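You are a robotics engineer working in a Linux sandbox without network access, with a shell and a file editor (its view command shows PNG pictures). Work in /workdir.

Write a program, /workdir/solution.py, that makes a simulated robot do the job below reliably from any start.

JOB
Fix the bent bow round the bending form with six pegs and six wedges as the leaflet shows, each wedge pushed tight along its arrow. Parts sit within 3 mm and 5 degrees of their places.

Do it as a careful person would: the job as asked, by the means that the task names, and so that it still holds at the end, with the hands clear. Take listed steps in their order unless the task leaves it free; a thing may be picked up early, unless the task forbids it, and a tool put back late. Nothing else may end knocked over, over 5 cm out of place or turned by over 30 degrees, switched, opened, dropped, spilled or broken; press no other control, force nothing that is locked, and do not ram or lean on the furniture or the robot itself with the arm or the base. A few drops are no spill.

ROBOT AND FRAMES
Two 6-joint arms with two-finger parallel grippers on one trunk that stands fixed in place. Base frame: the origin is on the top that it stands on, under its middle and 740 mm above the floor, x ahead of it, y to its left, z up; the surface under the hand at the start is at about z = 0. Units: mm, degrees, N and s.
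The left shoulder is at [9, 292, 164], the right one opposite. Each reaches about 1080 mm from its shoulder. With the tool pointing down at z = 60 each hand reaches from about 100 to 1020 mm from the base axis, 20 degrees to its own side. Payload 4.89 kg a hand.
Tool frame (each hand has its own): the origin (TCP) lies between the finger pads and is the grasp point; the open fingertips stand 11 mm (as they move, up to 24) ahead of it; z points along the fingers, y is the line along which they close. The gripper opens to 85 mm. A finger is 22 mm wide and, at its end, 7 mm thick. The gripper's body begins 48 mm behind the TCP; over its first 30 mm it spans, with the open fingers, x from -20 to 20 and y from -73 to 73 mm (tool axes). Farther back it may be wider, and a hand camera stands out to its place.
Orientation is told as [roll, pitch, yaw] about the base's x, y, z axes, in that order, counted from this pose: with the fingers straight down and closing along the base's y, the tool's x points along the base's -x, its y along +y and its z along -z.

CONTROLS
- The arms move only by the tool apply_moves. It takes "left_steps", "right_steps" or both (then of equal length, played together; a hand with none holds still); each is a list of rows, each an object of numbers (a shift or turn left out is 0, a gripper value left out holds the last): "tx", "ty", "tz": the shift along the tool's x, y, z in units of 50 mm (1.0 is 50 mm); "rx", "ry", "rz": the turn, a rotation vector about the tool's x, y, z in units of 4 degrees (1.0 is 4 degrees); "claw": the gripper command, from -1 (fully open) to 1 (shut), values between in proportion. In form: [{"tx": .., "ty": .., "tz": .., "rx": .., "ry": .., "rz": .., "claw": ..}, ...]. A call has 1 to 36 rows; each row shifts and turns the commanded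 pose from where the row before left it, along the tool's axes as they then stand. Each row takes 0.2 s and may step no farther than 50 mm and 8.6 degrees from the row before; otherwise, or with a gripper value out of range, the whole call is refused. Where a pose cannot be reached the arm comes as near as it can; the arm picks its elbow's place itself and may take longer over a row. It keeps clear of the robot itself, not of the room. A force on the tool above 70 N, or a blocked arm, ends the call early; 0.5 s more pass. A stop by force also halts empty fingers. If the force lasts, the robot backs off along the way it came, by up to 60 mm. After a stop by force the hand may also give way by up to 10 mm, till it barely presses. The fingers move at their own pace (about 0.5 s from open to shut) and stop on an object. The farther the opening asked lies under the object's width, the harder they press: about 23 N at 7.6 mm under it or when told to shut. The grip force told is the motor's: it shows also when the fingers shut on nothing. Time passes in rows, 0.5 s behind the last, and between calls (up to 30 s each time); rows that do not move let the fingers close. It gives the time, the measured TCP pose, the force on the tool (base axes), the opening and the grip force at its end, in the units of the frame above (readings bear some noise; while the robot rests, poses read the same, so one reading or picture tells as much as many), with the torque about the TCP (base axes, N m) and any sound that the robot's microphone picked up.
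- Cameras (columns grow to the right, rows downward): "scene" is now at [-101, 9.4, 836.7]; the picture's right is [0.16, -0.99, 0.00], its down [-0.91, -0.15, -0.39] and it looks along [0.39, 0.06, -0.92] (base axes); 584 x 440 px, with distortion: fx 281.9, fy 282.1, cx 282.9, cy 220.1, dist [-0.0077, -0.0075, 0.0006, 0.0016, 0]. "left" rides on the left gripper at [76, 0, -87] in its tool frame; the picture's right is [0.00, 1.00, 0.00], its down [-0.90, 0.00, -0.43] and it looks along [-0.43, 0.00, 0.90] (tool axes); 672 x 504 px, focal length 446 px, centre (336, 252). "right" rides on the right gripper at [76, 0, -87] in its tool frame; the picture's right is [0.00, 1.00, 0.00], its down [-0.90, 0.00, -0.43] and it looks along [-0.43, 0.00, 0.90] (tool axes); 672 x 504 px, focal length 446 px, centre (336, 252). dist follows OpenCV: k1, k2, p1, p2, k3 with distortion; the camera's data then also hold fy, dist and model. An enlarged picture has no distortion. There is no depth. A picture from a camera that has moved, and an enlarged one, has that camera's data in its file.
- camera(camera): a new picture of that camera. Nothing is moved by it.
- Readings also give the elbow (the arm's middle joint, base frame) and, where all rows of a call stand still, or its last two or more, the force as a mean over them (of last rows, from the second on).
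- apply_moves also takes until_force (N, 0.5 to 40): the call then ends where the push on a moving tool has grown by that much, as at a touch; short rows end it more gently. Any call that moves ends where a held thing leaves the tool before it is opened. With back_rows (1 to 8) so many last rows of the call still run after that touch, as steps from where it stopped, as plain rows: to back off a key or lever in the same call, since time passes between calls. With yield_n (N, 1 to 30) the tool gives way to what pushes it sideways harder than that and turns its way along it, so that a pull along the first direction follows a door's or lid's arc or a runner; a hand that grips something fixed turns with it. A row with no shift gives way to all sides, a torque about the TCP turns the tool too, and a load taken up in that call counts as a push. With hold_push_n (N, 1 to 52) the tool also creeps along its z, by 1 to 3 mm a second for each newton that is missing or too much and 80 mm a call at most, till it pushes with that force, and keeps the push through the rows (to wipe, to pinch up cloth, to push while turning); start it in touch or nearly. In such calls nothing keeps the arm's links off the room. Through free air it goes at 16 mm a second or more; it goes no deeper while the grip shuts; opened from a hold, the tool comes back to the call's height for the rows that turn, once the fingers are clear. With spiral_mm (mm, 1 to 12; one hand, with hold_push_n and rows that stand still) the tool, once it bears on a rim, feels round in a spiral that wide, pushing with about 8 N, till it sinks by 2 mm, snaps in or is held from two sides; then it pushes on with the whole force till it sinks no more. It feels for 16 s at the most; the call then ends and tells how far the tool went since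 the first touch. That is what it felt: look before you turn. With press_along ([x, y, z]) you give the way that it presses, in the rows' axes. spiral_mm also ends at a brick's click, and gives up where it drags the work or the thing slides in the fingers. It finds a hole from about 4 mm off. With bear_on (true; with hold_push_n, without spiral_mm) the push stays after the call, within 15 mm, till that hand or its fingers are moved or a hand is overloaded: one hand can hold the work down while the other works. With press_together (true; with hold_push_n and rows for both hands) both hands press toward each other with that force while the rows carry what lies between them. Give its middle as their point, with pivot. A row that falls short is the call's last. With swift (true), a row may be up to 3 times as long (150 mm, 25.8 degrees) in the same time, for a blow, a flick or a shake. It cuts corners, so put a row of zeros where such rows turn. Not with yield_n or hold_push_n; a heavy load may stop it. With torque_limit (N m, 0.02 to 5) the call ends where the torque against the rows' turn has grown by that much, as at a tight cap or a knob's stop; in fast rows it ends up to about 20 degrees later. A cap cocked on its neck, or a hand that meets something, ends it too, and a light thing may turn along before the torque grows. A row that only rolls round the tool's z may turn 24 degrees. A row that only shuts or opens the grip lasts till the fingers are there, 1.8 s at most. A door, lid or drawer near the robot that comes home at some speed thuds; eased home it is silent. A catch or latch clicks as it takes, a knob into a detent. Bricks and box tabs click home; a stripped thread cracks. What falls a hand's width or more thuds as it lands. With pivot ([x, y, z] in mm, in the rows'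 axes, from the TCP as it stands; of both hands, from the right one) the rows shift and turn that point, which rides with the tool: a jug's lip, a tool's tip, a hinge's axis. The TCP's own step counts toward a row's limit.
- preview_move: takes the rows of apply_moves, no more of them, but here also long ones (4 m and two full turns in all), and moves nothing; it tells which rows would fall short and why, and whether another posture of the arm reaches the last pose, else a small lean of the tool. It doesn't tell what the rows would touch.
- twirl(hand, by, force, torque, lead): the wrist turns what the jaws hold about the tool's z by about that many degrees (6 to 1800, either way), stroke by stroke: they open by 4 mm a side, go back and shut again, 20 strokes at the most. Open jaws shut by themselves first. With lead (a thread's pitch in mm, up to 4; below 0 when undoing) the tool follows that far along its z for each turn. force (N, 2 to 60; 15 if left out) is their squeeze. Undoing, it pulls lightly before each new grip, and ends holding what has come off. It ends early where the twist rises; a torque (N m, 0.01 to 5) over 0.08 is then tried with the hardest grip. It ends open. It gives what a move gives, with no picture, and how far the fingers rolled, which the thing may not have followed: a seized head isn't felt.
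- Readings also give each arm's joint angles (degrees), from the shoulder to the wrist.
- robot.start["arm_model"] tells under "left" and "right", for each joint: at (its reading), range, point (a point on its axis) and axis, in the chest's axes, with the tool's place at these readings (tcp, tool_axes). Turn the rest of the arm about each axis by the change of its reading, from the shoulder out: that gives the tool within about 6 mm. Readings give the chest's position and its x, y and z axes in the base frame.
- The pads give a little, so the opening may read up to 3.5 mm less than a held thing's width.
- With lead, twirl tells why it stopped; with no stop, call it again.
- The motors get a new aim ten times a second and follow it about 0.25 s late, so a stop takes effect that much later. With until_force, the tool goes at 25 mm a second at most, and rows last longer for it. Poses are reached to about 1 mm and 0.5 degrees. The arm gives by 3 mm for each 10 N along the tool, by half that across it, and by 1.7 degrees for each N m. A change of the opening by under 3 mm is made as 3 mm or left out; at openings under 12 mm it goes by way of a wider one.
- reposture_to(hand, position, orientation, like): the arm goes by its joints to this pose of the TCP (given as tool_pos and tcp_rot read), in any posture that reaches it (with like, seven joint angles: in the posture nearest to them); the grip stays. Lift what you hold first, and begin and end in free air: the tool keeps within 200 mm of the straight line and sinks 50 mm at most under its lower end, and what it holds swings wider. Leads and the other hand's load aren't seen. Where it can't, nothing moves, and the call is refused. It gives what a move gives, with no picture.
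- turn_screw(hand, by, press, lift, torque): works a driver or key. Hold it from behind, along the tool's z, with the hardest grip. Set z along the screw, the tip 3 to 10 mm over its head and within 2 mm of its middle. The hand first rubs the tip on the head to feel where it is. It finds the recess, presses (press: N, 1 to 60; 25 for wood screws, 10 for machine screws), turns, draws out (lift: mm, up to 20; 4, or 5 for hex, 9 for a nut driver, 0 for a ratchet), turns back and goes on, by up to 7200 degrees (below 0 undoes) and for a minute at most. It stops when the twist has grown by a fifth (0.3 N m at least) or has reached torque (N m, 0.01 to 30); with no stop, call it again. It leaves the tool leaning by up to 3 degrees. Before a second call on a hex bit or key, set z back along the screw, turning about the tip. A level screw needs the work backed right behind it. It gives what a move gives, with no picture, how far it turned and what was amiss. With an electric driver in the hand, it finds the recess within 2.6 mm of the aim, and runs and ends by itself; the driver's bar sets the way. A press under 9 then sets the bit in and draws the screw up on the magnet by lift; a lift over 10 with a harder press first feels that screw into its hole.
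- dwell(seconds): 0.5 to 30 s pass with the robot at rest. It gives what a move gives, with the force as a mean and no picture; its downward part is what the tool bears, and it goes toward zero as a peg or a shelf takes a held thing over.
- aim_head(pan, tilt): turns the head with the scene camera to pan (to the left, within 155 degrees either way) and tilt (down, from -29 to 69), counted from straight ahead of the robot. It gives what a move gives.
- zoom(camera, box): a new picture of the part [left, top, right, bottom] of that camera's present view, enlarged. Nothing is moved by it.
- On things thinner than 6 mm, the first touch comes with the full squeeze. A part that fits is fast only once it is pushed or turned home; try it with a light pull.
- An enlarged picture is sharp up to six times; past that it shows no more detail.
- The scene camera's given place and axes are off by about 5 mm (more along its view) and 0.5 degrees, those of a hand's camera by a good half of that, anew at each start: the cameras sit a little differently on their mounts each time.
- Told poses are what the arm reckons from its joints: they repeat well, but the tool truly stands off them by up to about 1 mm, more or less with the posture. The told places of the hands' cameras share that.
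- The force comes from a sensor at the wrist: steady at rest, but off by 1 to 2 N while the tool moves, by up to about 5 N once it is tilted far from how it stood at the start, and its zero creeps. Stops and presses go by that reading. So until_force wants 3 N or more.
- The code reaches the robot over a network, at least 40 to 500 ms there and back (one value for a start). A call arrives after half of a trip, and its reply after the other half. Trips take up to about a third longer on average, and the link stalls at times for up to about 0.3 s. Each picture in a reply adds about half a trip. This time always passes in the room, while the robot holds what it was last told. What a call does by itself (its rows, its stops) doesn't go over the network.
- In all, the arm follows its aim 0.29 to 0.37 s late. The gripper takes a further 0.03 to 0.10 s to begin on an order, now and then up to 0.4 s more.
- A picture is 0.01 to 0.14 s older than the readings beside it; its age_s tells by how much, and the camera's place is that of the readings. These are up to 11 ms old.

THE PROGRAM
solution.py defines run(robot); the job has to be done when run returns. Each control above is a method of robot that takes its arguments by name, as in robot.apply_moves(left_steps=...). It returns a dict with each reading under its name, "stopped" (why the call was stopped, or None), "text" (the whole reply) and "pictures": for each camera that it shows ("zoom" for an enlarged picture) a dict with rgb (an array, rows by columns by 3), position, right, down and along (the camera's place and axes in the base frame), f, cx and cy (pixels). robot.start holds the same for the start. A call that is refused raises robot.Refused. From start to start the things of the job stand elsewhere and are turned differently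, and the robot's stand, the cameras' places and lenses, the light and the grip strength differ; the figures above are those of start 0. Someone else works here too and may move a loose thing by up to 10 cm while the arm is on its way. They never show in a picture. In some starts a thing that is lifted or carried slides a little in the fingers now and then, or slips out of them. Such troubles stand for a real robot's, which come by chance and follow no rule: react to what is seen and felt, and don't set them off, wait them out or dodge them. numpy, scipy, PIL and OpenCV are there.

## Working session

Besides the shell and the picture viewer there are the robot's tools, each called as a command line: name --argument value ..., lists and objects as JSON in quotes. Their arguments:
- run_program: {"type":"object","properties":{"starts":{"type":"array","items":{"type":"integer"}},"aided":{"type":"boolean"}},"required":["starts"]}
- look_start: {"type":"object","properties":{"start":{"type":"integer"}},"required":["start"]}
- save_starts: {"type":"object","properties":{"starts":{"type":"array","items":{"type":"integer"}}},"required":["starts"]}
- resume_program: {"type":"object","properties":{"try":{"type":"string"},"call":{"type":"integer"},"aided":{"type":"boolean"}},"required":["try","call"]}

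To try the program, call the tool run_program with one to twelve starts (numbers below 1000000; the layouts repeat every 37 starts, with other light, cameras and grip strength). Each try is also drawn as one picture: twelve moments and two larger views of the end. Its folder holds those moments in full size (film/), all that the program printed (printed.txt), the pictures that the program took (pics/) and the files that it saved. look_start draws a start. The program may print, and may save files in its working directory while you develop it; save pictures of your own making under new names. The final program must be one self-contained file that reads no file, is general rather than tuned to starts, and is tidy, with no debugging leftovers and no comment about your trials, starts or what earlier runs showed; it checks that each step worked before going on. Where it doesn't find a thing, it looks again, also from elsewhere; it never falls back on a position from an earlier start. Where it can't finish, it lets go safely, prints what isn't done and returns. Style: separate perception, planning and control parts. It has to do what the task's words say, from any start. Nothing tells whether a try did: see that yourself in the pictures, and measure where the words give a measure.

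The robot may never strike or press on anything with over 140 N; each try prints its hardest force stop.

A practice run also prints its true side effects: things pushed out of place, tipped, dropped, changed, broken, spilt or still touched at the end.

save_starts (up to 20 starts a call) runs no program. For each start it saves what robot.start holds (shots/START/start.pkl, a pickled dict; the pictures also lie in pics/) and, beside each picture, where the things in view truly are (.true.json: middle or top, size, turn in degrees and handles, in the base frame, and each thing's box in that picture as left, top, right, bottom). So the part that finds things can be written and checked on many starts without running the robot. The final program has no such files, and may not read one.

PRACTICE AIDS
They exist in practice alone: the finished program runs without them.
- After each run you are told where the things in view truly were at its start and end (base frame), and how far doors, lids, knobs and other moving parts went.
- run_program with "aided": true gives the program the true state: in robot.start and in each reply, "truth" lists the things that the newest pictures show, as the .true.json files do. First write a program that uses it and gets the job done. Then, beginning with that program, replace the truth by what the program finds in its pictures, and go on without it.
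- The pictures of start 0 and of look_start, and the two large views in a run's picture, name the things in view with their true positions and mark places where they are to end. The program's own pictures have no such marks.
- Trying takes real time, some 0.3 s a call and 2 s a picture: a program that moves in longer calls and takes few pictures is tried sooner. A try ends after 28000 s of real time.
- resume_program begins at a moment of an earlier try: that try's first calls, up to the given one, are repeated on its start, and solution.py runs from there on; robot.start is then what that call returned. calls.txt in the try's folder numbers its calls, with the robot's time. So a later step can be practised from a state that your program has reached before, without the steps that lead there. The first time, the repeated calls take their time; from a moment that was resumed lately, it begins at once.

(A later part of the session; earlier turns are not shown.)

```bash
cd /workdir && ls && wc -l src/*.py
```

```text
__pycache__
build.sh
dev
log.txt
old
pics
runs
shots
solution.py
src
start0
   36 src/00_head.py
  394 src/10_geometry.py
  185 src/20_perception.py
  117 src/22_board.py
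  144 src/24_bench.py
   56 src/26_close.py
  370 src/30_planning.py
  139 src/40_control.py
  560 src/50_job.py
 2001 total
```

```bash
cd /workdir && cat src/00_head.py src/10_geometry.py src/20_perception.py
```

```text
"""Wedge a bent bow round a bending form.

The leaflet's steps are: lay the bow round the form, set the six pegs, drive
the three wedges on the left and then the three on the right.

The file has five parts: geometry, perception, planning, control and the job.
Lengths are in mm, angles in degrees, forces in N; a pose is a 4 x 4 matrix.
"""

import contextlib
import itertools
from collections import namedtuple

import cv2
import numpy as np
from scipy import ndimage
from scipy.optimize import least_squares
from scipy.spatial.transform import Rotation


class Trouble(Exception):
    """A step did not work out; it may be tried again."""


class NoWay(Trouble):
    """A pose cannot be reached from here."""


class Lost(Trouble):
    """A part is not where it should be, and has to be looked for near `place`."""

    def __init__(self, shape, place, what):
        super().__init__(f"the {shape.name} {what}")
        self.shape, self.place = shape, place


# =============================================================================
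# Geometry: poses, the shapes of the parts and the ways to hold them
# =============================================================================

def shift(x=0.0, y=0.0, z=0.0):
    pose = np.eye(4)
    pose[:3, 3] = x, y, z
    return pose


def turn(x=0.0, y=0.0, z=0.0):
    """The pose for a rotation vector."""
    pose = np.eye(4)
    pose[:3, :3] = Rotation.from_rotvec([x, y, z], degrees=True).as_matrix()
    return pose


def step_pose(six):
    return shift(*six[:3]) @ turn(*six[3:])


def level(x, y, z, yaw):
    return shift(x, y, z) @ turn(z=yaw)


def inverse(pose):
    return np.linalg.inv(pose)


def carry(pose, points):
    return np.asarray(points, float) @ pose[:3, :3].T + pose[:3, 3]


def place_of(pose):
    return pose[:3, 3]


def yaw_of(pose):
    return np.degrees(np.arctan2(pose[1, 0], pose[0, 0]))


def tilt_of(pose):
    """The angle between a pose's z axis and the vertical, up or down."""
    return np.degrees(np.arccos(min(1.0, abs(pose[2, 2]))))


def rotation_of(pose):
    return Rotation.from_matrix(pose[:3, :3]).as_rotvec(degrees=True)


def apart(a, b):
    """The distance between two poses as seen from above."""
    return np.linalg.norm(a[:2, 3] - b[:2, 3])


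def difference(a, b):
    """The distance and the angle between two poses."""
    between = inverse(a) @ b
    return np.linalg.norm(place_of(between)), np.linalg.norm(rotation_of(between))


def wrap(angle):
    return (angle + 180.0) % 360.0 - 180.0


def unit(vectors):
    return vectors / np.maximum(np.linalg.norm(vectors, axis=-1, keepdims=True), 1e-9)


def circle(angles):
    angles = np.radians(angles)
    return np.stack([np.cos(angles), np.sin(angles), np.zeros_like(angles)], -1)


def lattice(xs, ys, zs):
    return np.stack(np.meshgrid(xs, ys, zs, indexing="ij"), -1).reshape(-1, 3).astype(float)


def oblong(low, high):
    return np.array([(low[0], low[1]), (high[0], low[1]), (high[0], high[1]), (low[0], high[1])])


def outward_normals(outline):
    sides = unit(np.roll(outline, -1, 0) - outline)
    return np.c_[sides[:, 1], -sides[:, 0], np.zeros(len(sides))]


class Solid:
    """A convex prism, as the planes of its faces. The arms keep `margin` off it."""

    def __init__(self, pose, outline, bottom, top, margin=0.0):
        outline = np.asarray(outline, float)[:, :2]
        outward = outward_normals(outline)
        self.normals = np.vstack([outward, (0, 0, 1), (0, 0, -1)]) @ pose[:3, :3].T
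        self.offsets = (np.r_[(outward[:, :2] * outline).sum(1), top, -bottom]
                        + self.normals @ place_of(pose))
        self.top = max(carry(pose, np.c_[outline, np.full(len(outline), z)])[:, 2].max()
                       for z in (bottom, top))
        self.margin = margin

    def distance(self, points):
        return (points @ self.normals.T - self.offsets).max(-1)

    def blocks(self, eye, points, grown):
        """Which points it hides from the eye, when grown by so much."""
        slopes = (points - eye) @ self.normals.T + 1e-9
        meets = (self.offsets + grown - self.normals @ eye) / slopes
        enters = np.where(slopes < 0, meets, 0.0).max(-1)
        return enters < np.where(slopes > 0, meets, 1.0).min(-1).clip(max=1.0)


class Rod:
    """A link of the robot: a capsule, or one for each pose of a track."""

    top, margin = np.inf, 0.0

    def __init__(self, start, end, radius):
        self.start, self.end, self.radius = np.asarray(start), np.asarray(end), radius

    def distance(self, points):
        axis = (self.end - self.start)[..., None, :]
        offsets = points - self.start[..., None, :]
        share = ((offsets * axis).sum(-1) / (axis * axis).sum(-1)).clip(0, 1)
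        return np.linalg.norm(offsets - share[..., None] * axis, axis=-1) - self.radius

    def blocks(self, eye, points, grown):
        """Which points it hides from the eye, when grown by so much."""
        sight, axis = unit(points - eye), self.end - self.start
        start, axis = (vector - (vector * sight).sum(-1, keepdims=True) * sight
                       for vector in (self.start - eye, axis))
        share = (-(start * axis).sum(-1) / ((axis * axis).sum(-1) + 1e-9)).clip(0, 1)
        depth = ((self.start + share[..., None] * (self.end - self.start) - eye) * sight).sum(-1)
        depth = depth.clip(0, np.linalg.norm(points - eye, axis=-1))
        return self.distance(eye + sight * depth[..., None]) < grown


class Shape:
    """An upright prism with chamfered rims, as points along its edges.

    Each point has the direction of its edge and the normals of the two faces
    that meet there. The origin lies at half height.
    """

    def __init__(self, name, outline, height, chamfer, spacing, pieces=None):
        outline = np.array(outline, float)[:, :2]
        self.name, self.height, self.pieces = name, height, pieces or [outline]
        outward = outward_normals(outline)
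        before = np.roll(outward, 1, 0)
        mitre = (outward + before) / (1 + (outward * before).sum(1, keepdims=True))
        up = np.tile([0.0, 0.0, 1.0], (len(outline), 1))
        corners = np.c_[outline, np.zeros(len(outline))]
        wall = up * (height / 2 - chamfer)
        edges = [(corners - wall, corners + wall, before, outward)]
        for sense in (1, -1):
            bevel = unit(outward + sense * up)
            rim = corners - chamfer * mitre + sense * up * height / 2
            for ring, face in ((rim, sense * up), (corners + sense * wall, outward)):
                edges.append((ring, np.roll(ring, -1, 0), face, bevel))
        samples = []
        for start, end, one, other in zip(*(np.vstack(part) for part in zip(*edges))):
            count = max(1, round(np.linalg.norm(end - start) / spacing))
            for share in (np.arange(count) + 0.5) / count:
                samples.append((start + share * (end - start), unit(end - start), one, other))
        self.points, self.tangents, self.faces, self.other_faces = map(np.array, zip(*samples))
        self.sharp = (self.faces * self.other_faces).sum(1) < 0.8
        self.centre = (self.points.min(0) + self.points.max(0)) / 2
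        self.sparse = self.points[np.unique(np.round(self.points / 9), axis=0,
                                            return_index=True)[1]]

    def edges(self, pose, eye, creases=False):
        """Points on the outline as seen from eye, and the way out across it."""
        points = carry(pose, self.points)
        axes = pose[:3, :3].T
        sight = unit(points - eye)
        one, other = self.faces @ axes, self.other_faces @ axes
        sees_one, sees_other = (one * sight).sum(1) < 0, (other * sight).sum(1) < 0
        chosen = (sees_one & sees_other & self.sharp) if creases else (sees_one != sees_other)
        points, facing = points[chosen], (one + other)[chosen]
        across = np.cross(self.tangents[chosen] @ axes, sight[chosen])
        plain = np.linalg.norm(across, axis=1) > 0.25
        across = unit(across) * np.sign((across * facing).sum(1, keepdims=True))
        return points[plain], across[plain]

    def solids(self, pose, margin=0.0):
        return [Solid(pose, piece, -self.height / 2, self.height / 2, margin)
                for piece in self.pieces]


# ---- the parts
# The bow and the board have their origin at the centre of the arc and x toward
# the crown; the wedge has x toward its thin end.

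BOW_INNER, BOW_OUTER, BOW_LEG = 100.2, 114.2, 95.0
BOW_MIDDLE = (BOW_INNER + BOW_OUTER) / 2
WEDGE_LENGTH, WEDGE_THICK, WEDGE_THIN = 60.0, 18.0, 4.0
WEDGE_TAPER = np.degrees(np.arctan((WEDGE_THICK - WEDGE_THIN) / 2 / WEDGE_LENGTH))
PEG_RADIUS = 8.0


def u_line(radius, leg, step=10):
    """A half circle with a straight leg at each end."""
    arc = circle(np.arange(-90, 91, step))[:, :2] * radius
    return np.vstack([(-leg, -radius), arc, (-leg, radius)])


def bow_shape():
    outline = np.vstack([u_line(BOW_OUTER, BOW_LEG), u_line(BOW_INNER, BOW_LEG)[::-1]])
    outer, inner = u_line(BOW_OUTER, BOW_LEG, 15), u_line(BOW_INNER, BOW_LEG, 15)
    pieces = list(np.stack([outer[:-1], outer[1:], inner[1:], inner[:-1]], 1))
    return Shape("bow", outline, 20.0, 0.6, 7.0, pieces)


BOW = bow_shape()
WEDGE = Shape("wedge", [(-30, -9), (30, -2), (30, 2), (-30, 9)], 22.0, 0.5, 2.5)
PEG = Shape("peg", circle(np.arange(0, 360, 15)) * PEG_RADIUS, 68.0, 1.5, 3.0,
            [circle(np.arange(0, 360, 30)) * PEG_RADIUS * 1.03])
BLOCK = Shape("peg block", oblong((-72.5, -47.5), (72.5, 47.5)), 26.0, 1.5, 6.0)
LEAFLET = Shape("leaflet", oblong((-148.5, -210), (148.5, 210)), 3.0, 0.5, 12.0)
ARROW_HEAD = Shape("arrow", [(0, -5), (11.8, 0), (0, 5)], 0.1, 0.01, 0.8)

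BLOCK_SLOTS = lattice((-50, 0, 50), (-25, 25), [6.0])  # where the pegs' feet stand

# ---- the board

BOARD_TOP, FORM_TOP, HOLE_DEPTH = 30.0, 54.0, 25.0
BOARD_OUTLINE, FORM_OUTLINE = oblong((-123, -170), (161, 170)), u_line(100.0, 90.0, 15)
HOLE_RADIUS, SCREW_RADIUS, HOLE_OFFSET = 7.9, 4.4, 18.7
SCREWS = np.vstack([lattice((-110.2, 148.2), (-157.8, 157.8), [BOARD_TOP + 0.6]),
                    lattice([-50], (-50, 50), [FORM_TOP + 0.6]), [(50, 0, FORM_TOP + 0.6)]])
BOW_SEAT = shift(z=BOARD_TOP + BOW.height / 2)
DRAWN_ADVANCE = 26.1  # how far past its peg the leaflet draws a wedge's tip

WedgeState = namedtuple("WedgeState", "advance gap swing")


class Station:
    """One hole of the board with its arrow.

    The frame lies on the board at the bow's outer face with x along the arrow;
    the hole is on the side that `side` (1 left, -1 right) gives for -y.
    """

    def __init__(self, name, side, angle, down_leg=0.0):
        self.name, self.side, self.on_leg = name, side, down_leg > 0
        self.lean = 15.0 if angle < 45 else 0.0  # of the hand, off the leaflet behind the crown
        self.frame = (turn(z=side * angle) @ shift(BOW_OUTER, side * down_leg, BOARD_TOP)
                      @ turn(z=side * 90))
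        self.hole = carry(self.frame, (0, -side * HOLE_OFFSET, 0))
        self.peg = shift(*self.hole) @ shift(z=PEG.height / 2 - HOLE_DEPTH)
        self.drawn = WedgeState(DRAWN_ADVANCE, 0.0, 0.0 if self.on_leg else -1.4)
        along, out = (13.4, 37.6) if self.on_leg else (12.9, 38.1)
        self.arrow = self.frame @ level(along, -side * out, 0.1, side * self.drawn.swing)

    def wedge_at(self, advance, gap, swing):
        """A wedge's pose, its tip `advance` past the peg and `gap` off the bow,
        its thick end swung out by `swing`."""
        return (self.frame @ shift(advance, -self.side * gap, WEDGE.height / 2)
                @ turn(z=self.side * (swing + WEDGE_TAPER))
                @ shift(-WEDGE_LENGTH / 2, -self.side * WEDGE_THIN / 2))

    def state_of(self, wedge):
        local = inverse(self.frame) @ wedge
        x, y, _ = carry(local, (WEDGE_LENGTH / 2, self.side * WEDGE_THIN / 2, 0))
        return WedgeState(x, -self.side * y, self.side * yaw_of(local) - WEDGE_TAPER)


# On each side the crown comes first, to seat the bow, and the leg before the
# shoulder, whose wedge would lie in its way.
STATIONS = [Station(f"{word} {name}", side, *where)
            for word, side in (("left", 1), ("right", -1))
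            for name, where in (("crown", (21.4,)), ("leg", (90.0, 58.4)), ("shoulder", (71.4,)))]
HOLES = np.array([station.hole for station in STATIONS]) - (0, 0, 1.0)

# ---- the hand, in its tool frame

FINGERS_DOWN = turn(y=180)
FINGERTIP, FINGER_HALF_WIDTH, PAD_DEPTH, FULL_OPENING = 24.0, 11.0, 8.0, 85.0
PAD = shift(z=FINGERTIP - PAD_DEPTH)  # the part of the pads that holds
HAND_CAMERA = shift(76, 0, -87) @ turn(y=-25.4) @ turn(z=90)
CAMERA_BOXES = [((20, -28, -122), (100, 28, -80)), ((-57, -28, -125), (-20, 28, -80))]


def hand_down(x, y, z, yaw):
    return level(x, y, z, yaw) @ FINGERS_DOWN


def gripper_boxes(opening):
    """The gripper as boxes (low corner, high corner)."""
    tip, half = np.interp(opening, (20, 40, 60, 85), (FINGERTIP, 22.5, 19, 11)), opening / 2
    widest = np.interp(opening, (0, 60), (65, 73))
    one_side = [((-11, half, tip - 6), (11, half + 7, tip)),
                ((-11, half, tip - 24), (11, half + 14, tip - 6)),
                ((-11, half, tip - 40), (11, half + 20, tip - 24)),
                ((-16, half, tip - 65), (16, min(half + 42, widest), tip - 40)),
                ((-20, 0, -85), (20, widest, max(-48, tip - 65)))]
    return one_side + [((a[0], -b[1], a[2]), (b[0], -a[1], b[2])) for a, b in one_side]


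def gripper_solids(tool, opening):
    return [Solid(tool, oblong(low, high), low[2], high[2]) for low, high in gripper_boxes(opening)]


# ---- how parts rest, and how they can be held

Grip = namedtuple("Grip", "pose opening width")
Posture = namedtuple("Posture", "shape rest alike shifting turning", defaults=((), ()))
Posture.__doc__ = """A way to rest: the pose over the spot, and the turns that leave it looking
the same. With the `shifting` grips it can be put elsewhere as it lies, with the `turning`
ones it can be put down in another posture. Grips are given in the spot's frame."""


def grips(x, y, low, heading, leans, width, room=7.0):
    """Grips at (x, y) that close across `heading`, their lowest corner at `low`.

    The wrist leans toward the heading. Each comes with the camera on either side.
    """
    found = []
    for lean, flip in itertools.product(leans, (180, 0)):
        cos, sin, _ = circle(abs(lean))
        pad = level(x, y, low + PAD_DEPTH * cos + FINGER_HALF_WIDTH * sin, heading)
        found.append(Grip(pad @ turn(y=lean) @ turn(z=flip) @ FINGERS_DOWN @ inverse(PAD),
                          width + 2 * room, width))
    return found


def joined(lists):
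    return list(itertools.chain.from_iterable(lists))


def bow_grips(angle, leans=(0,), down_leg=0.0):
    x, y, _ = circle(angle) * BOW_MIDDLE
    return grips(x - down_leg, y, 3.0, angle + 90, leans, BOW_OUTER - BOW_INNER, 9.0)


def wedge_grips(x, face, leans=(0,), low=4.0, room=7.0):
    """Grips with one pad flat on a face; the other bears on its rear edge."""
    rear = max(x - FINGER_HALF_WIDTH, -WEDGE_LENGTH / 2)
    slope = np.tan(np.radians(WEDGE_TAPER))
    return grips(x, -face * (x - rear) * slope, low, -face * WEDGE_TAPER, leans,
                 (WEDGE_THICK + WEDGE_THIN) / 2 - 2 * rear * slope, room)


def end_grips(length):
    """Grips from end to end, for what lies along a wall. Wide-open fingers are shorter."""
    return joined(grips(0, (front + rear) / 2, -3.0, 90 + np.degrees((front - rear) / length),
                        [0], length, 6.0)
                  for front, rear in itertools.product((0, 8, -8), repeat=2))


LEANS = (0, 20, -20, 40, -40)
BOW_FLAT = Posture(BOW, shift(z=10), (0,), joined(
    [bow_grips(angle, LEANS[:3]) for angle in (0, 30, -30, 60, -60, 85, -85)]
    + [bow_grips(angle, LEANS[:3], 25) for angle in (90, -90)]))
PEG_UPRIGHT = Posture(PEG, shift(z=34), range(0, 180, 30), grips(0, 0, 50, 0, LEANS, 16))
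PEG_LYING = Posture(PEG, shift(z=8) @ turn(y=90), (0, 180),
                    joined(grips(x, 0, 2, 0, LEANS[:3], 16) for x in (0, 26)) + end_grips(68),
                    joined(grips(x, 0, 2, 0, (45, 55), 16, 10) for x in (16, 24, 2)))
WEDGE_UPRIGHT = Posture(WEDGE, shift(z=11), (0,), end_grips(WEDGE_LENGTH) + joined(
    wedge_grips(x, face, LEANS, low) for x in (-12, -26, 4) for face, low in ((1, 4), (-1, 10))))
WEDGE_ON_SIDE = Posture(WEDGE, shift(z=5.46) @ turn(y=WEDGE_TAPER) @ turn(x=90), (0,),
                        joined(grips(x, 0, 2, 0, LEANS[:3], 22) for x in (-8, -28, 12))
                        + end_grips(WEDGE_LENGTH),
                        joined(grips(x, 0, 2, 0, (50, 40), 22) for x in (-6, 4)))
WEDGE_ON_END = Posture(WEDGE, shift(z=30) @ turn(y=-90), (0, 180),
                       grips(0, 0, 20, 90, LEANS[:3], 22), grips(-5, 0, 12, 0, (-45,), 15, 9))
BLOCK_FLAT = Posture(BLOCK, shift(z=13), (0, 180))
LEAFLET_LEANING = Posture(LEAFLET, shift(z=131) @ turn(y=-60), (0,))

# For each shape the posture that it is used in comes first; each of the others
# is turned into the one before it by a regrasp.
POSTURES = {BOW: [BOW_FLAT], PEG: [PEG_UPRIGHT, PEG_LYING], BLOCK: [BLOCK_FLAT],
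            WEDGE: [WEDGE_UPRIGHT, WEDGE_ON_END, WEDGE_ON_SIDE], LEAFLET: [LEAFLET_LEANING]}


def turns_needed(posture):
    return [each is posture for each in POSTURES[posture.shape]].index(True)


class Part:
    """A thing at rest. `spot` is the frame on the surface under it."""

    def __init__(self, posture, spot):
        self.posture, self.spot, self.shape = posture, spot, posture.shape
        self.pose = spot @ posture.rest
        self.solids = self.shape.solids(self.pose, margin=1.5)

    @property
    def centre(self):
        return carry(self.pose, self.shape.centre)


def resting(posture, pose):
    return Part(posture, pose @ inverse(posture.rest))

# =============================================================================
# Perception: pictures in, poses out
# =============================================================================

Fit = namedtuple("Fit", "pose support weakest seen")
Fit.__doc__ = """A pose; the share of its outline that edges bear out, in all and on its
weakest side; and the share of the outline that is in view."""


class View:
    """A picture with its camera's pose. Colours are counted from the table's.

    `robot` are the solids of the robot itself that may be in the way.
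    """

    def __init__(self, picture, mount, robot=()):
        self.told = np.eye(4)
        self.told[:3] = np.column_stack(
            [picture[key] for key in ("right", "down", "along", "position")])
        self.pose = self.told @ mount
        self.focal, self.centre = picture["f"], np.array([picture["cx"], picture["cy"]])
        self.robot = robot
        rgb = np.asarray(picture["rgb"], np.float32)
        self.size = np.array(rgb.shape[1::-1])
        self.tone = np.sqrt(rgb + 4)
        logs = np.log(cv2.GaussianBlur(rgb, (0, 0), 0.8) + 6)
        self.colour = np.dstack([logs[..., 0] - logs[..., 1], logs[..., 1] - logs[..., 2],
                                 logs[..., 1]])
        self.balance(np.zeros(3))

    @property
    def eye(self):
        return place_of(self.pose)

    def balance(self, table_colour):
        self.red, self.yellow, self.light = (
            self.colour[..., i] - np.float32(table_colour[i]) for i in range(3))
        self.warm = self.red + self.yellow
        self.likenesses = {}
        return self

    def pixels(self, points, pose=None):
        local = carry(inverse(self.pose if pose is None else pose), points)
        return self.centre + self.focal * local[..., :2] / np.maximum(local[..., 2:], 1.0)

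    def pixel_size(self, point):
        return np.linalg.norm(point - self.eye) / self.focal

    def sample(self, image, points):
        """The image's values at a grid (rows x columns x 3) of points."""
        pixels = self.pixels(points).astype(np.float32)
        return cv2.remap(image, pixels[..., 0], pixels[..., 1], cv2.INTER_LINEAR,
                         borderMode=cv2.BORDER_REPLICATE)

    def shows(self, points, others=()):
        """Which points lie in the picture, behind neither the robot nor `others`."""
        pixels = self.pixels(points)
        shown = ((pixels > 3) & (pixels < self.size - 4)).all(-1)
        nearer = points + 5 * unit(self.eye - points)  # a finger may touch them
        for solids, ends, grown in ((self.robot, nearer, 1.0), (others, points, -0.7)):
            for solid in solids:
                shown[shown] = ~solid.blocks(self.eye, ends[shown], grown)
        return shown

    def shows_bare_table(self, grid):
        return ((np.abs(self.sample(self.warm, grid)) < 0.15)
                & (np.abs(self.sample(self.light, grid)) < 0.6) & self.shows(grid))

    def likeness(self, shape):
        """How much each pixel looks like the material of a shape, from 0 to 1."""
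        if shape not in self.likenesses:
            if shape is WEDGE:
                image = ramp(self.red, 0.44, 0.56) * ramp(self.yellow - self.red, 0.18, 0.05)
            elif shape is PEG:
                image = ramp(self.red, 0.2, 0.35) * ramp(self.light, 0.35, 0.0)
            elif shape is LEAFLET:
                image = ramp(self.light, 0.45, 0.8) * ramp(self.warm, 0.62, 0.48)
            else:
                image = (ramp(self.warm, 0.35, 0.6) * ramp(self.red, 0.44, 0.36)
                         * ramp(self.light, -0.1, 0.4))
            self.likenesses[shape] = image
        return self.likenesses[shape]


def ramp(values, low, high):
    return np.clip((values - low) / (high - low), 0, 1).astype(np.float32)


def grid_of(xs, ys, z=0.0):
    return lattice(xs, ys, [z]).reshape(len(xs), len(ys), 3)


def table_colour(views):
    """The colour of the blue table top: the median of the bluest dull pixels."""
    spots = grid_of(np.arange(0, 700, 12), np.arange(-600, 600, 12))
    colours = np.vstack([view.sample(view.colour, spots)[view.shows(spots)] for view in views])
    warmth = colours[:, 0] + colours[:, 1]
    dull = colours[:, 2] < np.log(130)
    bluest = np.percentile(warmth[dull], 8)
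    return np.median(colours[dull & (warmth < bluest + 0.12)], axis=0)


# ---- fitting a shape to a picture

def sweep(view, posture, centre, reach, step, yaws):
    """The spot round `centre` at which a part best covers its own colour, and a score."""
    pixel = view.pixel_size(centre)
    grain = max(step / 2, pixel)
    image = cv2.GaussianBlur(view.likeness(posture.shape), (0, 0), 0.6 * grain / pixel)
    offsets = np.arange(-reach, reach + step / 2, step)
    shifts = lattice(offsets, offsets, [0])
    best = (None, -np.inf)
    for yaw in yaws:
        spot = level(*centre, yaw)
        points, across = posture.shape.edges(spot @ posture.rest, view.eye)
        every = slice(None, None, max(1, len(points) // 50))
        points, across = points[every], across[every] * (1.5 + grain)
        scores = (view.sample(image, shifts[:, None] + points - across)
                  - view.sample(image, shifts[:, None] + points + across)).mean(1)
        if scores.max() > best[1]:
            best = (shift(*shifts[scores.argmax()]) @ spot, scores.max())
    return best


def edge_profiles(view, points, across, reach):
    """Offsets across an outline, with the strength and exact offset of edges there."""
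    step = view.pixel_size(points.mean(0)) / 2
    offsets = np.arange(-np.ceil(reach / step) - 5, np.ceil(reach / step) + 6) * step
    tone = view.sample(view.tone, points[:, None] + across[:, None] * offsets[:, None])
    slope = np.linalg.norm(ndimage.gaussian_filter1d(tone, 1.8, axis=1, order=1), axis=2) * 2
    before, here, after = slope[:, :-2], slope[:, 1:-1], slope[:, 2:]
    peaks = (here >= before) & (here > after)
    nudge = peaks * (after - before) / np.maximum(4 * here - 2 * (before + after), 1e-6)
    return offsets[1:-1] + nudge * step, peaks * here ** 2 / (here ** 2 + 0.35 ** 2)


def fit_shape(view, shape, pose, slack, reach=3.0, pivot=None, others=()):
    """Draw a shape's edges onto those in the picture.

    `slack` is how far the pose may be off, as shifts and turns in the frame
    `pivot` (level axes at the shape's origin if left out). `others` are solids
    that may stand in front of it.
    """
    pivot = shift(*place_of(pose)) if pivot is None else pivot
    slack = np.maximum(np.array(slack, float), 1e-4)
    start, change = inverse(pivot) @ pose, np.zeros(6)
    for width in (reach, reach / 2, reach / 4, 0.0):
        outline, creases = shape.edges(pose, view.eye), shape.edges(pose, view.eye, True)
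        points, across = np.vstack([outline[0], creases[0]]), np.vstack([outline[1], creases[1]])
        trust = np.r_[np.ones(len(outline[0])), np.full(len(creases[0]), 0.2)]
        shown = view.shows(points, others)
        seen = shown[trust == 1].mean()
        if shown[trust == 1].sum() < 12:
            return Fit(pose, 0.0, 0.0, 0.0)
        points, across, trust = points[shown], across[shown], trust[shown]
        finest = max(0.4, 0.9 * view.pixel_size(points.mean(0)))
        width = max(width, finest)
        offsets, strength = edge_profiles(view, points, across, 2.5 * width)
        local, direction = carry(inverse(pivot), points), across @ pivot[:3, :3]
        slopes = np.c_[direction, np.radians(np.cross(local, direction))]
        move = np.zeros(6)
        for blur in np.geomspace(width, max(width / 2, finest), 8):
            pull = strength * np.exp(-0.5 * ((offsets - (slopes @ move)[:, None]) / blur) ** 2)
            total = pull.sum(1) + 1e-9
            weight = trust * total / (total + 0.25) / (4 * blur ** 2)
            normal = slopes.T @ (slopes * weight[:, None]) + np.diag(slack ** -2)
            move = np.linalg.solve(normal, slopes.T @ (weight * (pull * offsets).sum(1) / total)
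                                   - change / slack ** 2)
        change = change + move
        pose = pivot @ step_pose(change) @ start
    misses = (offsets - (slopes @ move)[:, None]) / (1.5 * finest)
    borne = (strength * np.exp(-0.5 * misses ** 2)).max(1)[trust == 1]
    facing = unit(view.pixels(points + across) - view.pixels(points))[trust == 1]
    sides = circle(np.arange(0, 360, 45))[:, :2] @ facing.T > 0.7
    weakest = min((borne[side].mean() for side in sides if side.sum() >= 4), default=0.0)
    return Fit(pose, borne.mean(), weakest, seen)


def colour_share(view, shape, pose, others=()):
    """How well the inside of a shape's outline shows its material."""
    points, across = shape.edges(pose, view.eye)
    inside = (points - across * 2.5)[view.shows(points, others)]
    return float(view.sample(view.likeness(shape), inside[None]).mean()) if len(inside) else 0.0
```

```bash
cd /workdir && cat src/22_board.py src/24_bench.py src/26_close.py
```

```text
# ---- the board, and the cameras' mounts

def find_board(view, centre, reach, yaws):
    """The board's pose from the pattern of its six dark holes, or None."""
    step, rim = 1.5, 160
    offsets = np.arange(-reach - rim, reach + rim, step)
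    grid = grid_of(centre[0] + offsets, centre[1] + offsets, BOARD_TOP)
    light = view.sample(view.light, grid)
    dark = ndimage.gaussian_filter(light, 11 / step) - ndimage.gaussian_filter(light, 4 / step)
    dark = np.where(view.shows(grid), np.clip(dark, -0.2, 0.3), 0)
    edge = round(rim / step)
    span = len(offsets) - 2 * edge
    best, best_score = None, 0.75
    for yaw in yaws:
        corners = np.round(carry(turn(z=yaw), HOLES)[:, :2] / step).astype(int) + edge
        score = sum(dark[i:i + span, j:j + span] for i, j in corners)
        i, j = np.unravel_index(score.argmax(), score.shape)
        if score[i, j] > best_score:
            best, best_score = level(*grid[i + edge, j + edge, :2], 0, yaw), score[i, j]
    return best


def find_disc(view, image, centre, radius, reach):
    """The middle of a level disc that is darker than its surround, or None."""
    step, rim = 0.5, radius + 4
    offsets = np.arange(-reach - rim, reach + rim + 0.1, step)
    grid = grid_of(offsets, offsets) + centre
    half = int(rim / step)
    distance = np.hypot(*np.mgrid[-half:half + 1, -half:half + 1]) * step
    pattern = (distance > radius).astype(np.float32)
    match = cv2.matchTemplate(view.sample(image, grid), pattern, cv2.TM_CCOEFF_NORMED)
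    i, j = np.unravel_index(match.argmax(), match.shape)
    centre, spokes = grid[i + half, j + half], circle(np.arange(0, 360, 10))
    if match.max() < 0.6 or not view.shows(centre + spokes * (radius + 3)).all():
        return None
    radii = radius + np.arange(-2.5, 2.5, 0.1)
    terms = np.c_[spokes[:, :2], np.ones(len(spokes))]
    for _ in range(2):
        profiles = view.sample(image, centre + spokes[:, None] * radii[:, None])
        found = radii[ndimage.gaussian_filter1d(profiles, 3, axis=1, order=1).argmax(1)]
        ring = least_squares(lambda x: terms @ x - found, [0, 0, radius],
                             loss="soft_l1", f_scale=0.2)
        centre = centre + (*ring.x[:2], 0)
    return centre if np.median(np.abs(ring.fun)) < 0.3 else None


def find_hole(view, centre, reach):
    return find_disc(view, view.tone.sum(2), centre, HOLE_RADIUS, reach)


def board_marks(view, board, reach):
    """The holes and screws that a view shows: their board points and pixels."""
    marks = [(point, find_hole(view, carry(board, point), reach)) for point in HOLES]
    marks += [(point, find_disc(view, view.warm, carry(board, point), SCREW_RADIUS, reach))
              for point in SCREWS]
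    marks = [mark for mark in marks if mark[1] is not None]
    points, seen_at = np.reshape(marks, (-1, 2, 3)).transpose(1, 0, 2)
    return points, view.pixels(seen_at)


def calibrate(views, board, board_known=False):
    """A camera's true mount and the board's pose, from views of the board."""
    yaws = yaw_of(board) + np.arange(-3, 3.1, 1.0)
    guesses = [find_board(view, place_of(board), 35, yaws) for view in views]
    guesses = [board if guess is None else guess for guess in guesses]
    firmness = np.r_[[0.1] * 3, [1.0] * 3, [100.0 * board_known] * 3]
    unknown = np.zeros(9)

    def unpack(x):
        return step_pose(x[:6]), board @ level(x[6], x[7], 0, x[8])

    for reach in (7, 3):
        marks = [board_marks(*pair, reach) for pair in zip(views, guesses)]
        if sum(len(points) >= 4 for points, _ in marks) <= len(views) / 2:
            raise Trouble("too few of the board's holes and screws were seen")

        def misses(x):
            mount, pose = unpack(x)
            errors = [(view.pixels(carry(pose, points), view.told @ mount) - pixels).ravel()
                      for view, (points, pixels) in zip(views, marks)]
            return np.concatenate(errors + [x * firmness])

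        solution = least_squares(misses, unknown, loss="soft_l1", f_scale=0.7)
        unknown = solution.x
        mount, found = unpack(unknown)
        guesses = [found] * len(views)
        for view in views:
            view.pose = view.told @ mount
    if np.median(np.abs(solution.fun)) > 1.0:
        raise Trouble("the views of the board do not agree")
    return mount, found


def board_in_view(view, board):
    """The board's pose as this one view has it."""
    points, pixels = board_marks(view, board, 3)
    if len(points) < 4:
        return board

    def misses(x):
        return (view.pixels(carry(board @ level(x[0], x[1], 0, x[2]), points)) - pixels).ravel()

    x = least_squares(misses, np.zeros(3), loss="soft_l1", f_scale=0.5).x
    return board @ level(x[0], x[1], 0, x[2])


def find_table(view, board):
    """The table top's low and high corner in the board's frame."""
    xs, ys = np.arange(-800, 900, 10), np.arange(-1100, 1100, 10)
    bare = view.shows_bare_table(carry(board, grid_of(xs, ys)))
    bare = ndimage.binary_opening(bare, np.ones((5, 5)))
    xs, ys = xs[bare.sum(1) >= 20], ys[bare.sum(0) >= 20]
    if not len(xs) or not len(ys):
        raise Trouble("the table top was not found")
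    return np.array([xs[0], ys[0]]) - 10, np.array([xs[-1], ys[-1]]) + 10


# ---- what stands where

class Bench:
    """The table with the board, the things that lie about and those in their places."""

    def __init__(self, board, table):
        self.table = table
        self.loose, self.fitted = [], {}
        self.set_board(board)

    def set_board(self, board):
        self.board = board
        far, wide = self.table[1][0] + 20, 3000
        self.top = Solid(board, oblong((-wide, -wide), (wide, wide)), -wide, 0)
        self.wall = Solid(board, oblong((far, -wide), (wide, wide)), 0, wide)
        self.fixture = [Solid(board, BOARD_OUTLINE, 0, BOARD_TOP),
                        Solid(board, FORM_OUTLINE, 0, FORM_TOP)]

    def all_of(self, shape):
        return [part for part in self.loose if part.shape is shape]

    def forget(self, *parts):
        self.loose = [part for part in self.loose if part not in parts]

    def note(self, part):
        """Enter a part, in place of an older sighting of it."""
        reach = 18 if part.shape in (PEG, WEDGE) else np.inf
        self.forget(*(old for old in self.all_of(part.shape) if apart(old.spot, part.spot) < reach))
        self.loose.append(part)

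    def room(self):
        """The table, the wall and the leaflet with the space behind it."""
        return [self.top, self.wall] + [
            Solid(leaflet.pose, LEAFLET.pieces[0], -300, LEAFLET.height / 2)
            for leaflet in self.all_of(LEAFLET)]

    def things(self, but=None):
        return self.fixture + joined(
            part.solids for part in self.loose + list(self.fitted.values())
            if part is not but and part.shape is not LEAFLET)

    def on_table(self, points, margin=0.0):
        local = carry(inverse(self.board), points)[..., :2]
        return ((local > self.table[0] + margin) & (local < self.table[1] - margin)).all(-1)

    def on_board(self, point):
        return self.fixture[0].distance(np.r_[point[:2], 1.0]) < 0

    def is_fitted(self, part):
        """Whether a sighting is of a part that is in its place."""
        return any(other.shape is part.shape and apart(other.pose, part.pose) < 22
                   for other in self.fitted.values())

    def grounded(self, points):
        """The points, moved onto the surface that a thing would rest on there."""
        points = np.array(points, float) * (1, 1, 0)
        heights = [solid.top * (solid.distance(points + (0, 0, 1)) < 0)
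                   for solid in self.fixture + joined(block.solids for block in self.all_of(BLOCK))]
        points[..., 2] = np.max(heights, axis=0)
        return points

    def spots(self, step):
        """A grid over the table top, in the board's frame."""
        low, high = self.table
        return carry(self.board, grid_of(np.arange(low[0], high[0], step),
                                         np.arange(low[1], high[1], step)))


# ---- finding the loose things

Search = namedtuple("Search", "blur least reach step yaw_step")
Search.__doc__ = """How a shape is searched for: as a patch of its colour that is at
`least` so strong after a `blur`, and then within `reach` of the patch."""
SEARCHES = {WEDGE: Search(7, 0.25, 20, 4, 12), PEG: Search(7, 0.4, 28, 4, 12),
            BLOCK: Search(25, 0.35, 40, 8, 10), BOW: Search(60, 0.02, 130, 10, 8),
            LEAFLET: Search(70, 0.4, 130, 13, 6)}


def refit(view, part, others, reach=3.0, least_seen=0.25):
    """A resting part fitted anew, and how sure that is, from 0 to 1."""
    size = np.abs(part.shape.points[:, 0]).max()
    spin = 0 if part.posture is PEG_UPRIGHT else np.degrees(reach / size)
    fit = fit_shape(view, part.shape, part.pose, (reach, reach, 0, 0, 0, spin), reach,
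                    others=others)
    colour = colour_share(view, part.shape, fit.pose, others)
    sure = (fit.support * ramp(colour, 0.0, 0.5) * ramp(fit.seen, least_seen, 2 * least_seen)
            * ramp(fit.weakest, -0.4, 0.4))
    return resting(part.posture, fit.pose), float(sure)


def identify(view, shape, centre, others, postures=None):
    """The part that rests near `centre`, in its likeliest posture, and how sure that is."""
    search, found = SEARCHES[shape], [(None, 0.0)]
    for posture in postures or POSTURES[shape]:
        yaws = np.arange(0, 360 / len(posture.alike), search.yaw_step)
        if posture is PEG_UPRIGHT:
            yaws = [0]
        elif shape is LEAFLET:
            yaws = np.arange(-30, 31, search.yaw_step)
        spot, score = sweep(view, posture, centre, search.reach, search.step, yaws)
        if score > 0.12:
            spot, _ = sweep(view, posture, place_of(spot), search.step, search.step / 3,
                            yaw_of(spot) + np.linspace(-1, 1, 7) * search.yaw_step)
            found.append(refit(view, Part(posture, spot), others, max(3.0, search.step / 2)))
    return max(found, key=lambda pair: pair[1])


def find_parts(view, bench, shape, least_sure=0.6):
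    """The loose parts of a shape that a view shows, pegs in their block aside."""
    search, step, small = SEARCHES[shape], 4.0, shape in (PEG, WEDGE)
    backdrop = bench.room()[2:] * (shape is not LEAFLET)
    others = backdrop + bench.fixture + joined(
        part.solids for part in bench.loose + list(bench.fitted.values())
        if (part not in bench.loose or part.shape is not shape or in_block(part))
        and part.shape is not LEAFLET and (shape is not BLOCK or not in_block(part)))
    ground = bench.grounded(bench.spots(step)) if small else bench.spots(step)
    middles = ground + (0, 0, POSTURES[shape][-1].rest[2, 3])
    cover = view.sample(view.likeness(shape), middles) * view.shows(middles, others)
    for solid in backdrop + bench.fixture[:1] * (not small):
        cover *= solid.distance(middles) > 25
    cover = ndimage.gaussian_filter(cover, search.blur / step)
    peaks = (cover > search.least) & (
        cover == ndimage.maximum_filter(cover, round(2 * search.reach / step)))
    sightings = [identify(view, shape, centre, others)
                 for centre in ground[peaks][np.argsort(-cover[peaks])][:12]]
    found = []
    for part, sure in sorted(sightings, key=lambda pair: -pair[1]):
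        if (sure > least_sure and bench.on_table(part.centre) and not bench.is_fitted(part)
                and all(apart(part.spot, other.spot) > 18 for other in found)):
            found.append(part)
    return found if small else found[:1]


def in_block(part):
    return part.posture is PEG_UPRIGHT and abs(part.spot[2, 3] - BLOCK_SLOTS[0, 2]) < 1


def pegs_in(view, block):
    """The pegs that stand in the block, or may do so out of sight."""
    pegs = [Part(PEG_UPRIGHT, block.spot @ shift(*slot)) for slot in BLOCK_SLOTS]
    return [peg for peg in pegs if view.shows(carry(peg.pose, PEG.sparse)).mean() < 0.7
            or refit(view, peg, block.solids, 2.0)[1] > 0.4]


# ---- parts in the hand and on the board

def refit_load(view, tool, shape, held, others):
    """How a part lies in the hand, which it may have slid or swivelled in."""
    pad, in_pad = tool @ PAD, inverse(PAD) @ held
    step = np.degrees(4.0 / np.linalg.norm(carry(in_pad, shape.sparse), axis=1).max())
    spin = 0.0 if shape is PEG else 2.5
    still = fit_shape(view, shape, tool @ held, (0.4, 0.4, 0.3, 0.2, 0.2, spin), 2.0, pad, others)
    slid = max((fit_shape(view, shape, pad @ shift(z=out) @ turn(y=swivel) @ in_pad,
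                          (2.5, 0.7, 2.5, 1.0, step, spin), 3.0, pad, others)
                for swivel in step * np.arange(-(12 // step), 12 // step + 1) for out in (0, 4)),
               key=lambda fit: fit.support)
    fit = slid if slid.support > still.support + 0.1 else still
    return inverse(tool) @ fit.pose, fit.support


def read_bow(view, board, others):
    """The pose of the bow near its seat, in the board's frame, and how sure that is."""
    board = board_in_view(view, board)
    fit = max((fit_shape(view, BOW, board @ shift(x=ahead) @ BOW_SEAT, (3, 3, 0, 0, 0, 2),
                         others=others) for ahead in range(0, 40, 5)),
              key=lambda each: each.support)
    return inverse(board) @ fit.pose, fit.support


def board_at_arrow(view, board, station, others):
    """The board's pose, shifted to where a view has a station's arrow."""
    arrow = fit_shape(view, ARROW_HEAD, board @ station.arrow, (1.5, 1.5, 0, 0, 0, 0), 2.5,
                      others=others)
    if arrow.weakest > 0.5 and arrow.seen > 0.8:
        return arrow.pose @ inverse(station.arrow)
    return board


def rear_contrast(view, pose):
    """How sharply a wedge's colour stops at its thick end, were it at this pose."""
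    edge = lattice([-WEDGE_LENGTH / 2], np.arange(-6, 7, 2), [WEDGE.height / 2])
    steps = lattice((0.3, 0.8, 2.0, 5.0), [0], [0])[:, None]
    image = view.likeness(WEDGE)
    return (view.sample(image, carry(pose, edge + steps))
            - view.sample(image, carry(pose, edge - steps))).mean()


def read_wedge(view, board, station, expected, others):
    """A wedge's state at its station, and how sure that is."""
    fits = [fit_shape(view, WEDGE, board @ station.wedge_at(advance, expected.gap, swing),
                      (3, 3, 0, 0, 0, 3), 2.0, others=others)
            for advance in expected.advance + np.array([0, 4, -4, -8])
            for swing in expected.swing + np.array([0, 4])]
    rough = max(fits, key=lambda fit: fit.support + 0.3 * fit.weakest).pose
    slid = max((rough @ shift(x=slide) for slide in np.arange(-10, 10, 0.25)),
               key=lambda pose: rear_contrast(view, pose))
    fit = fit_shape(view, WEDGE, slid, (0.5, 2, 0, 0, 0, 2), 1.5, slid, others)
    return station.state_of(inverse(board) @ fit.pose), fit.support
```

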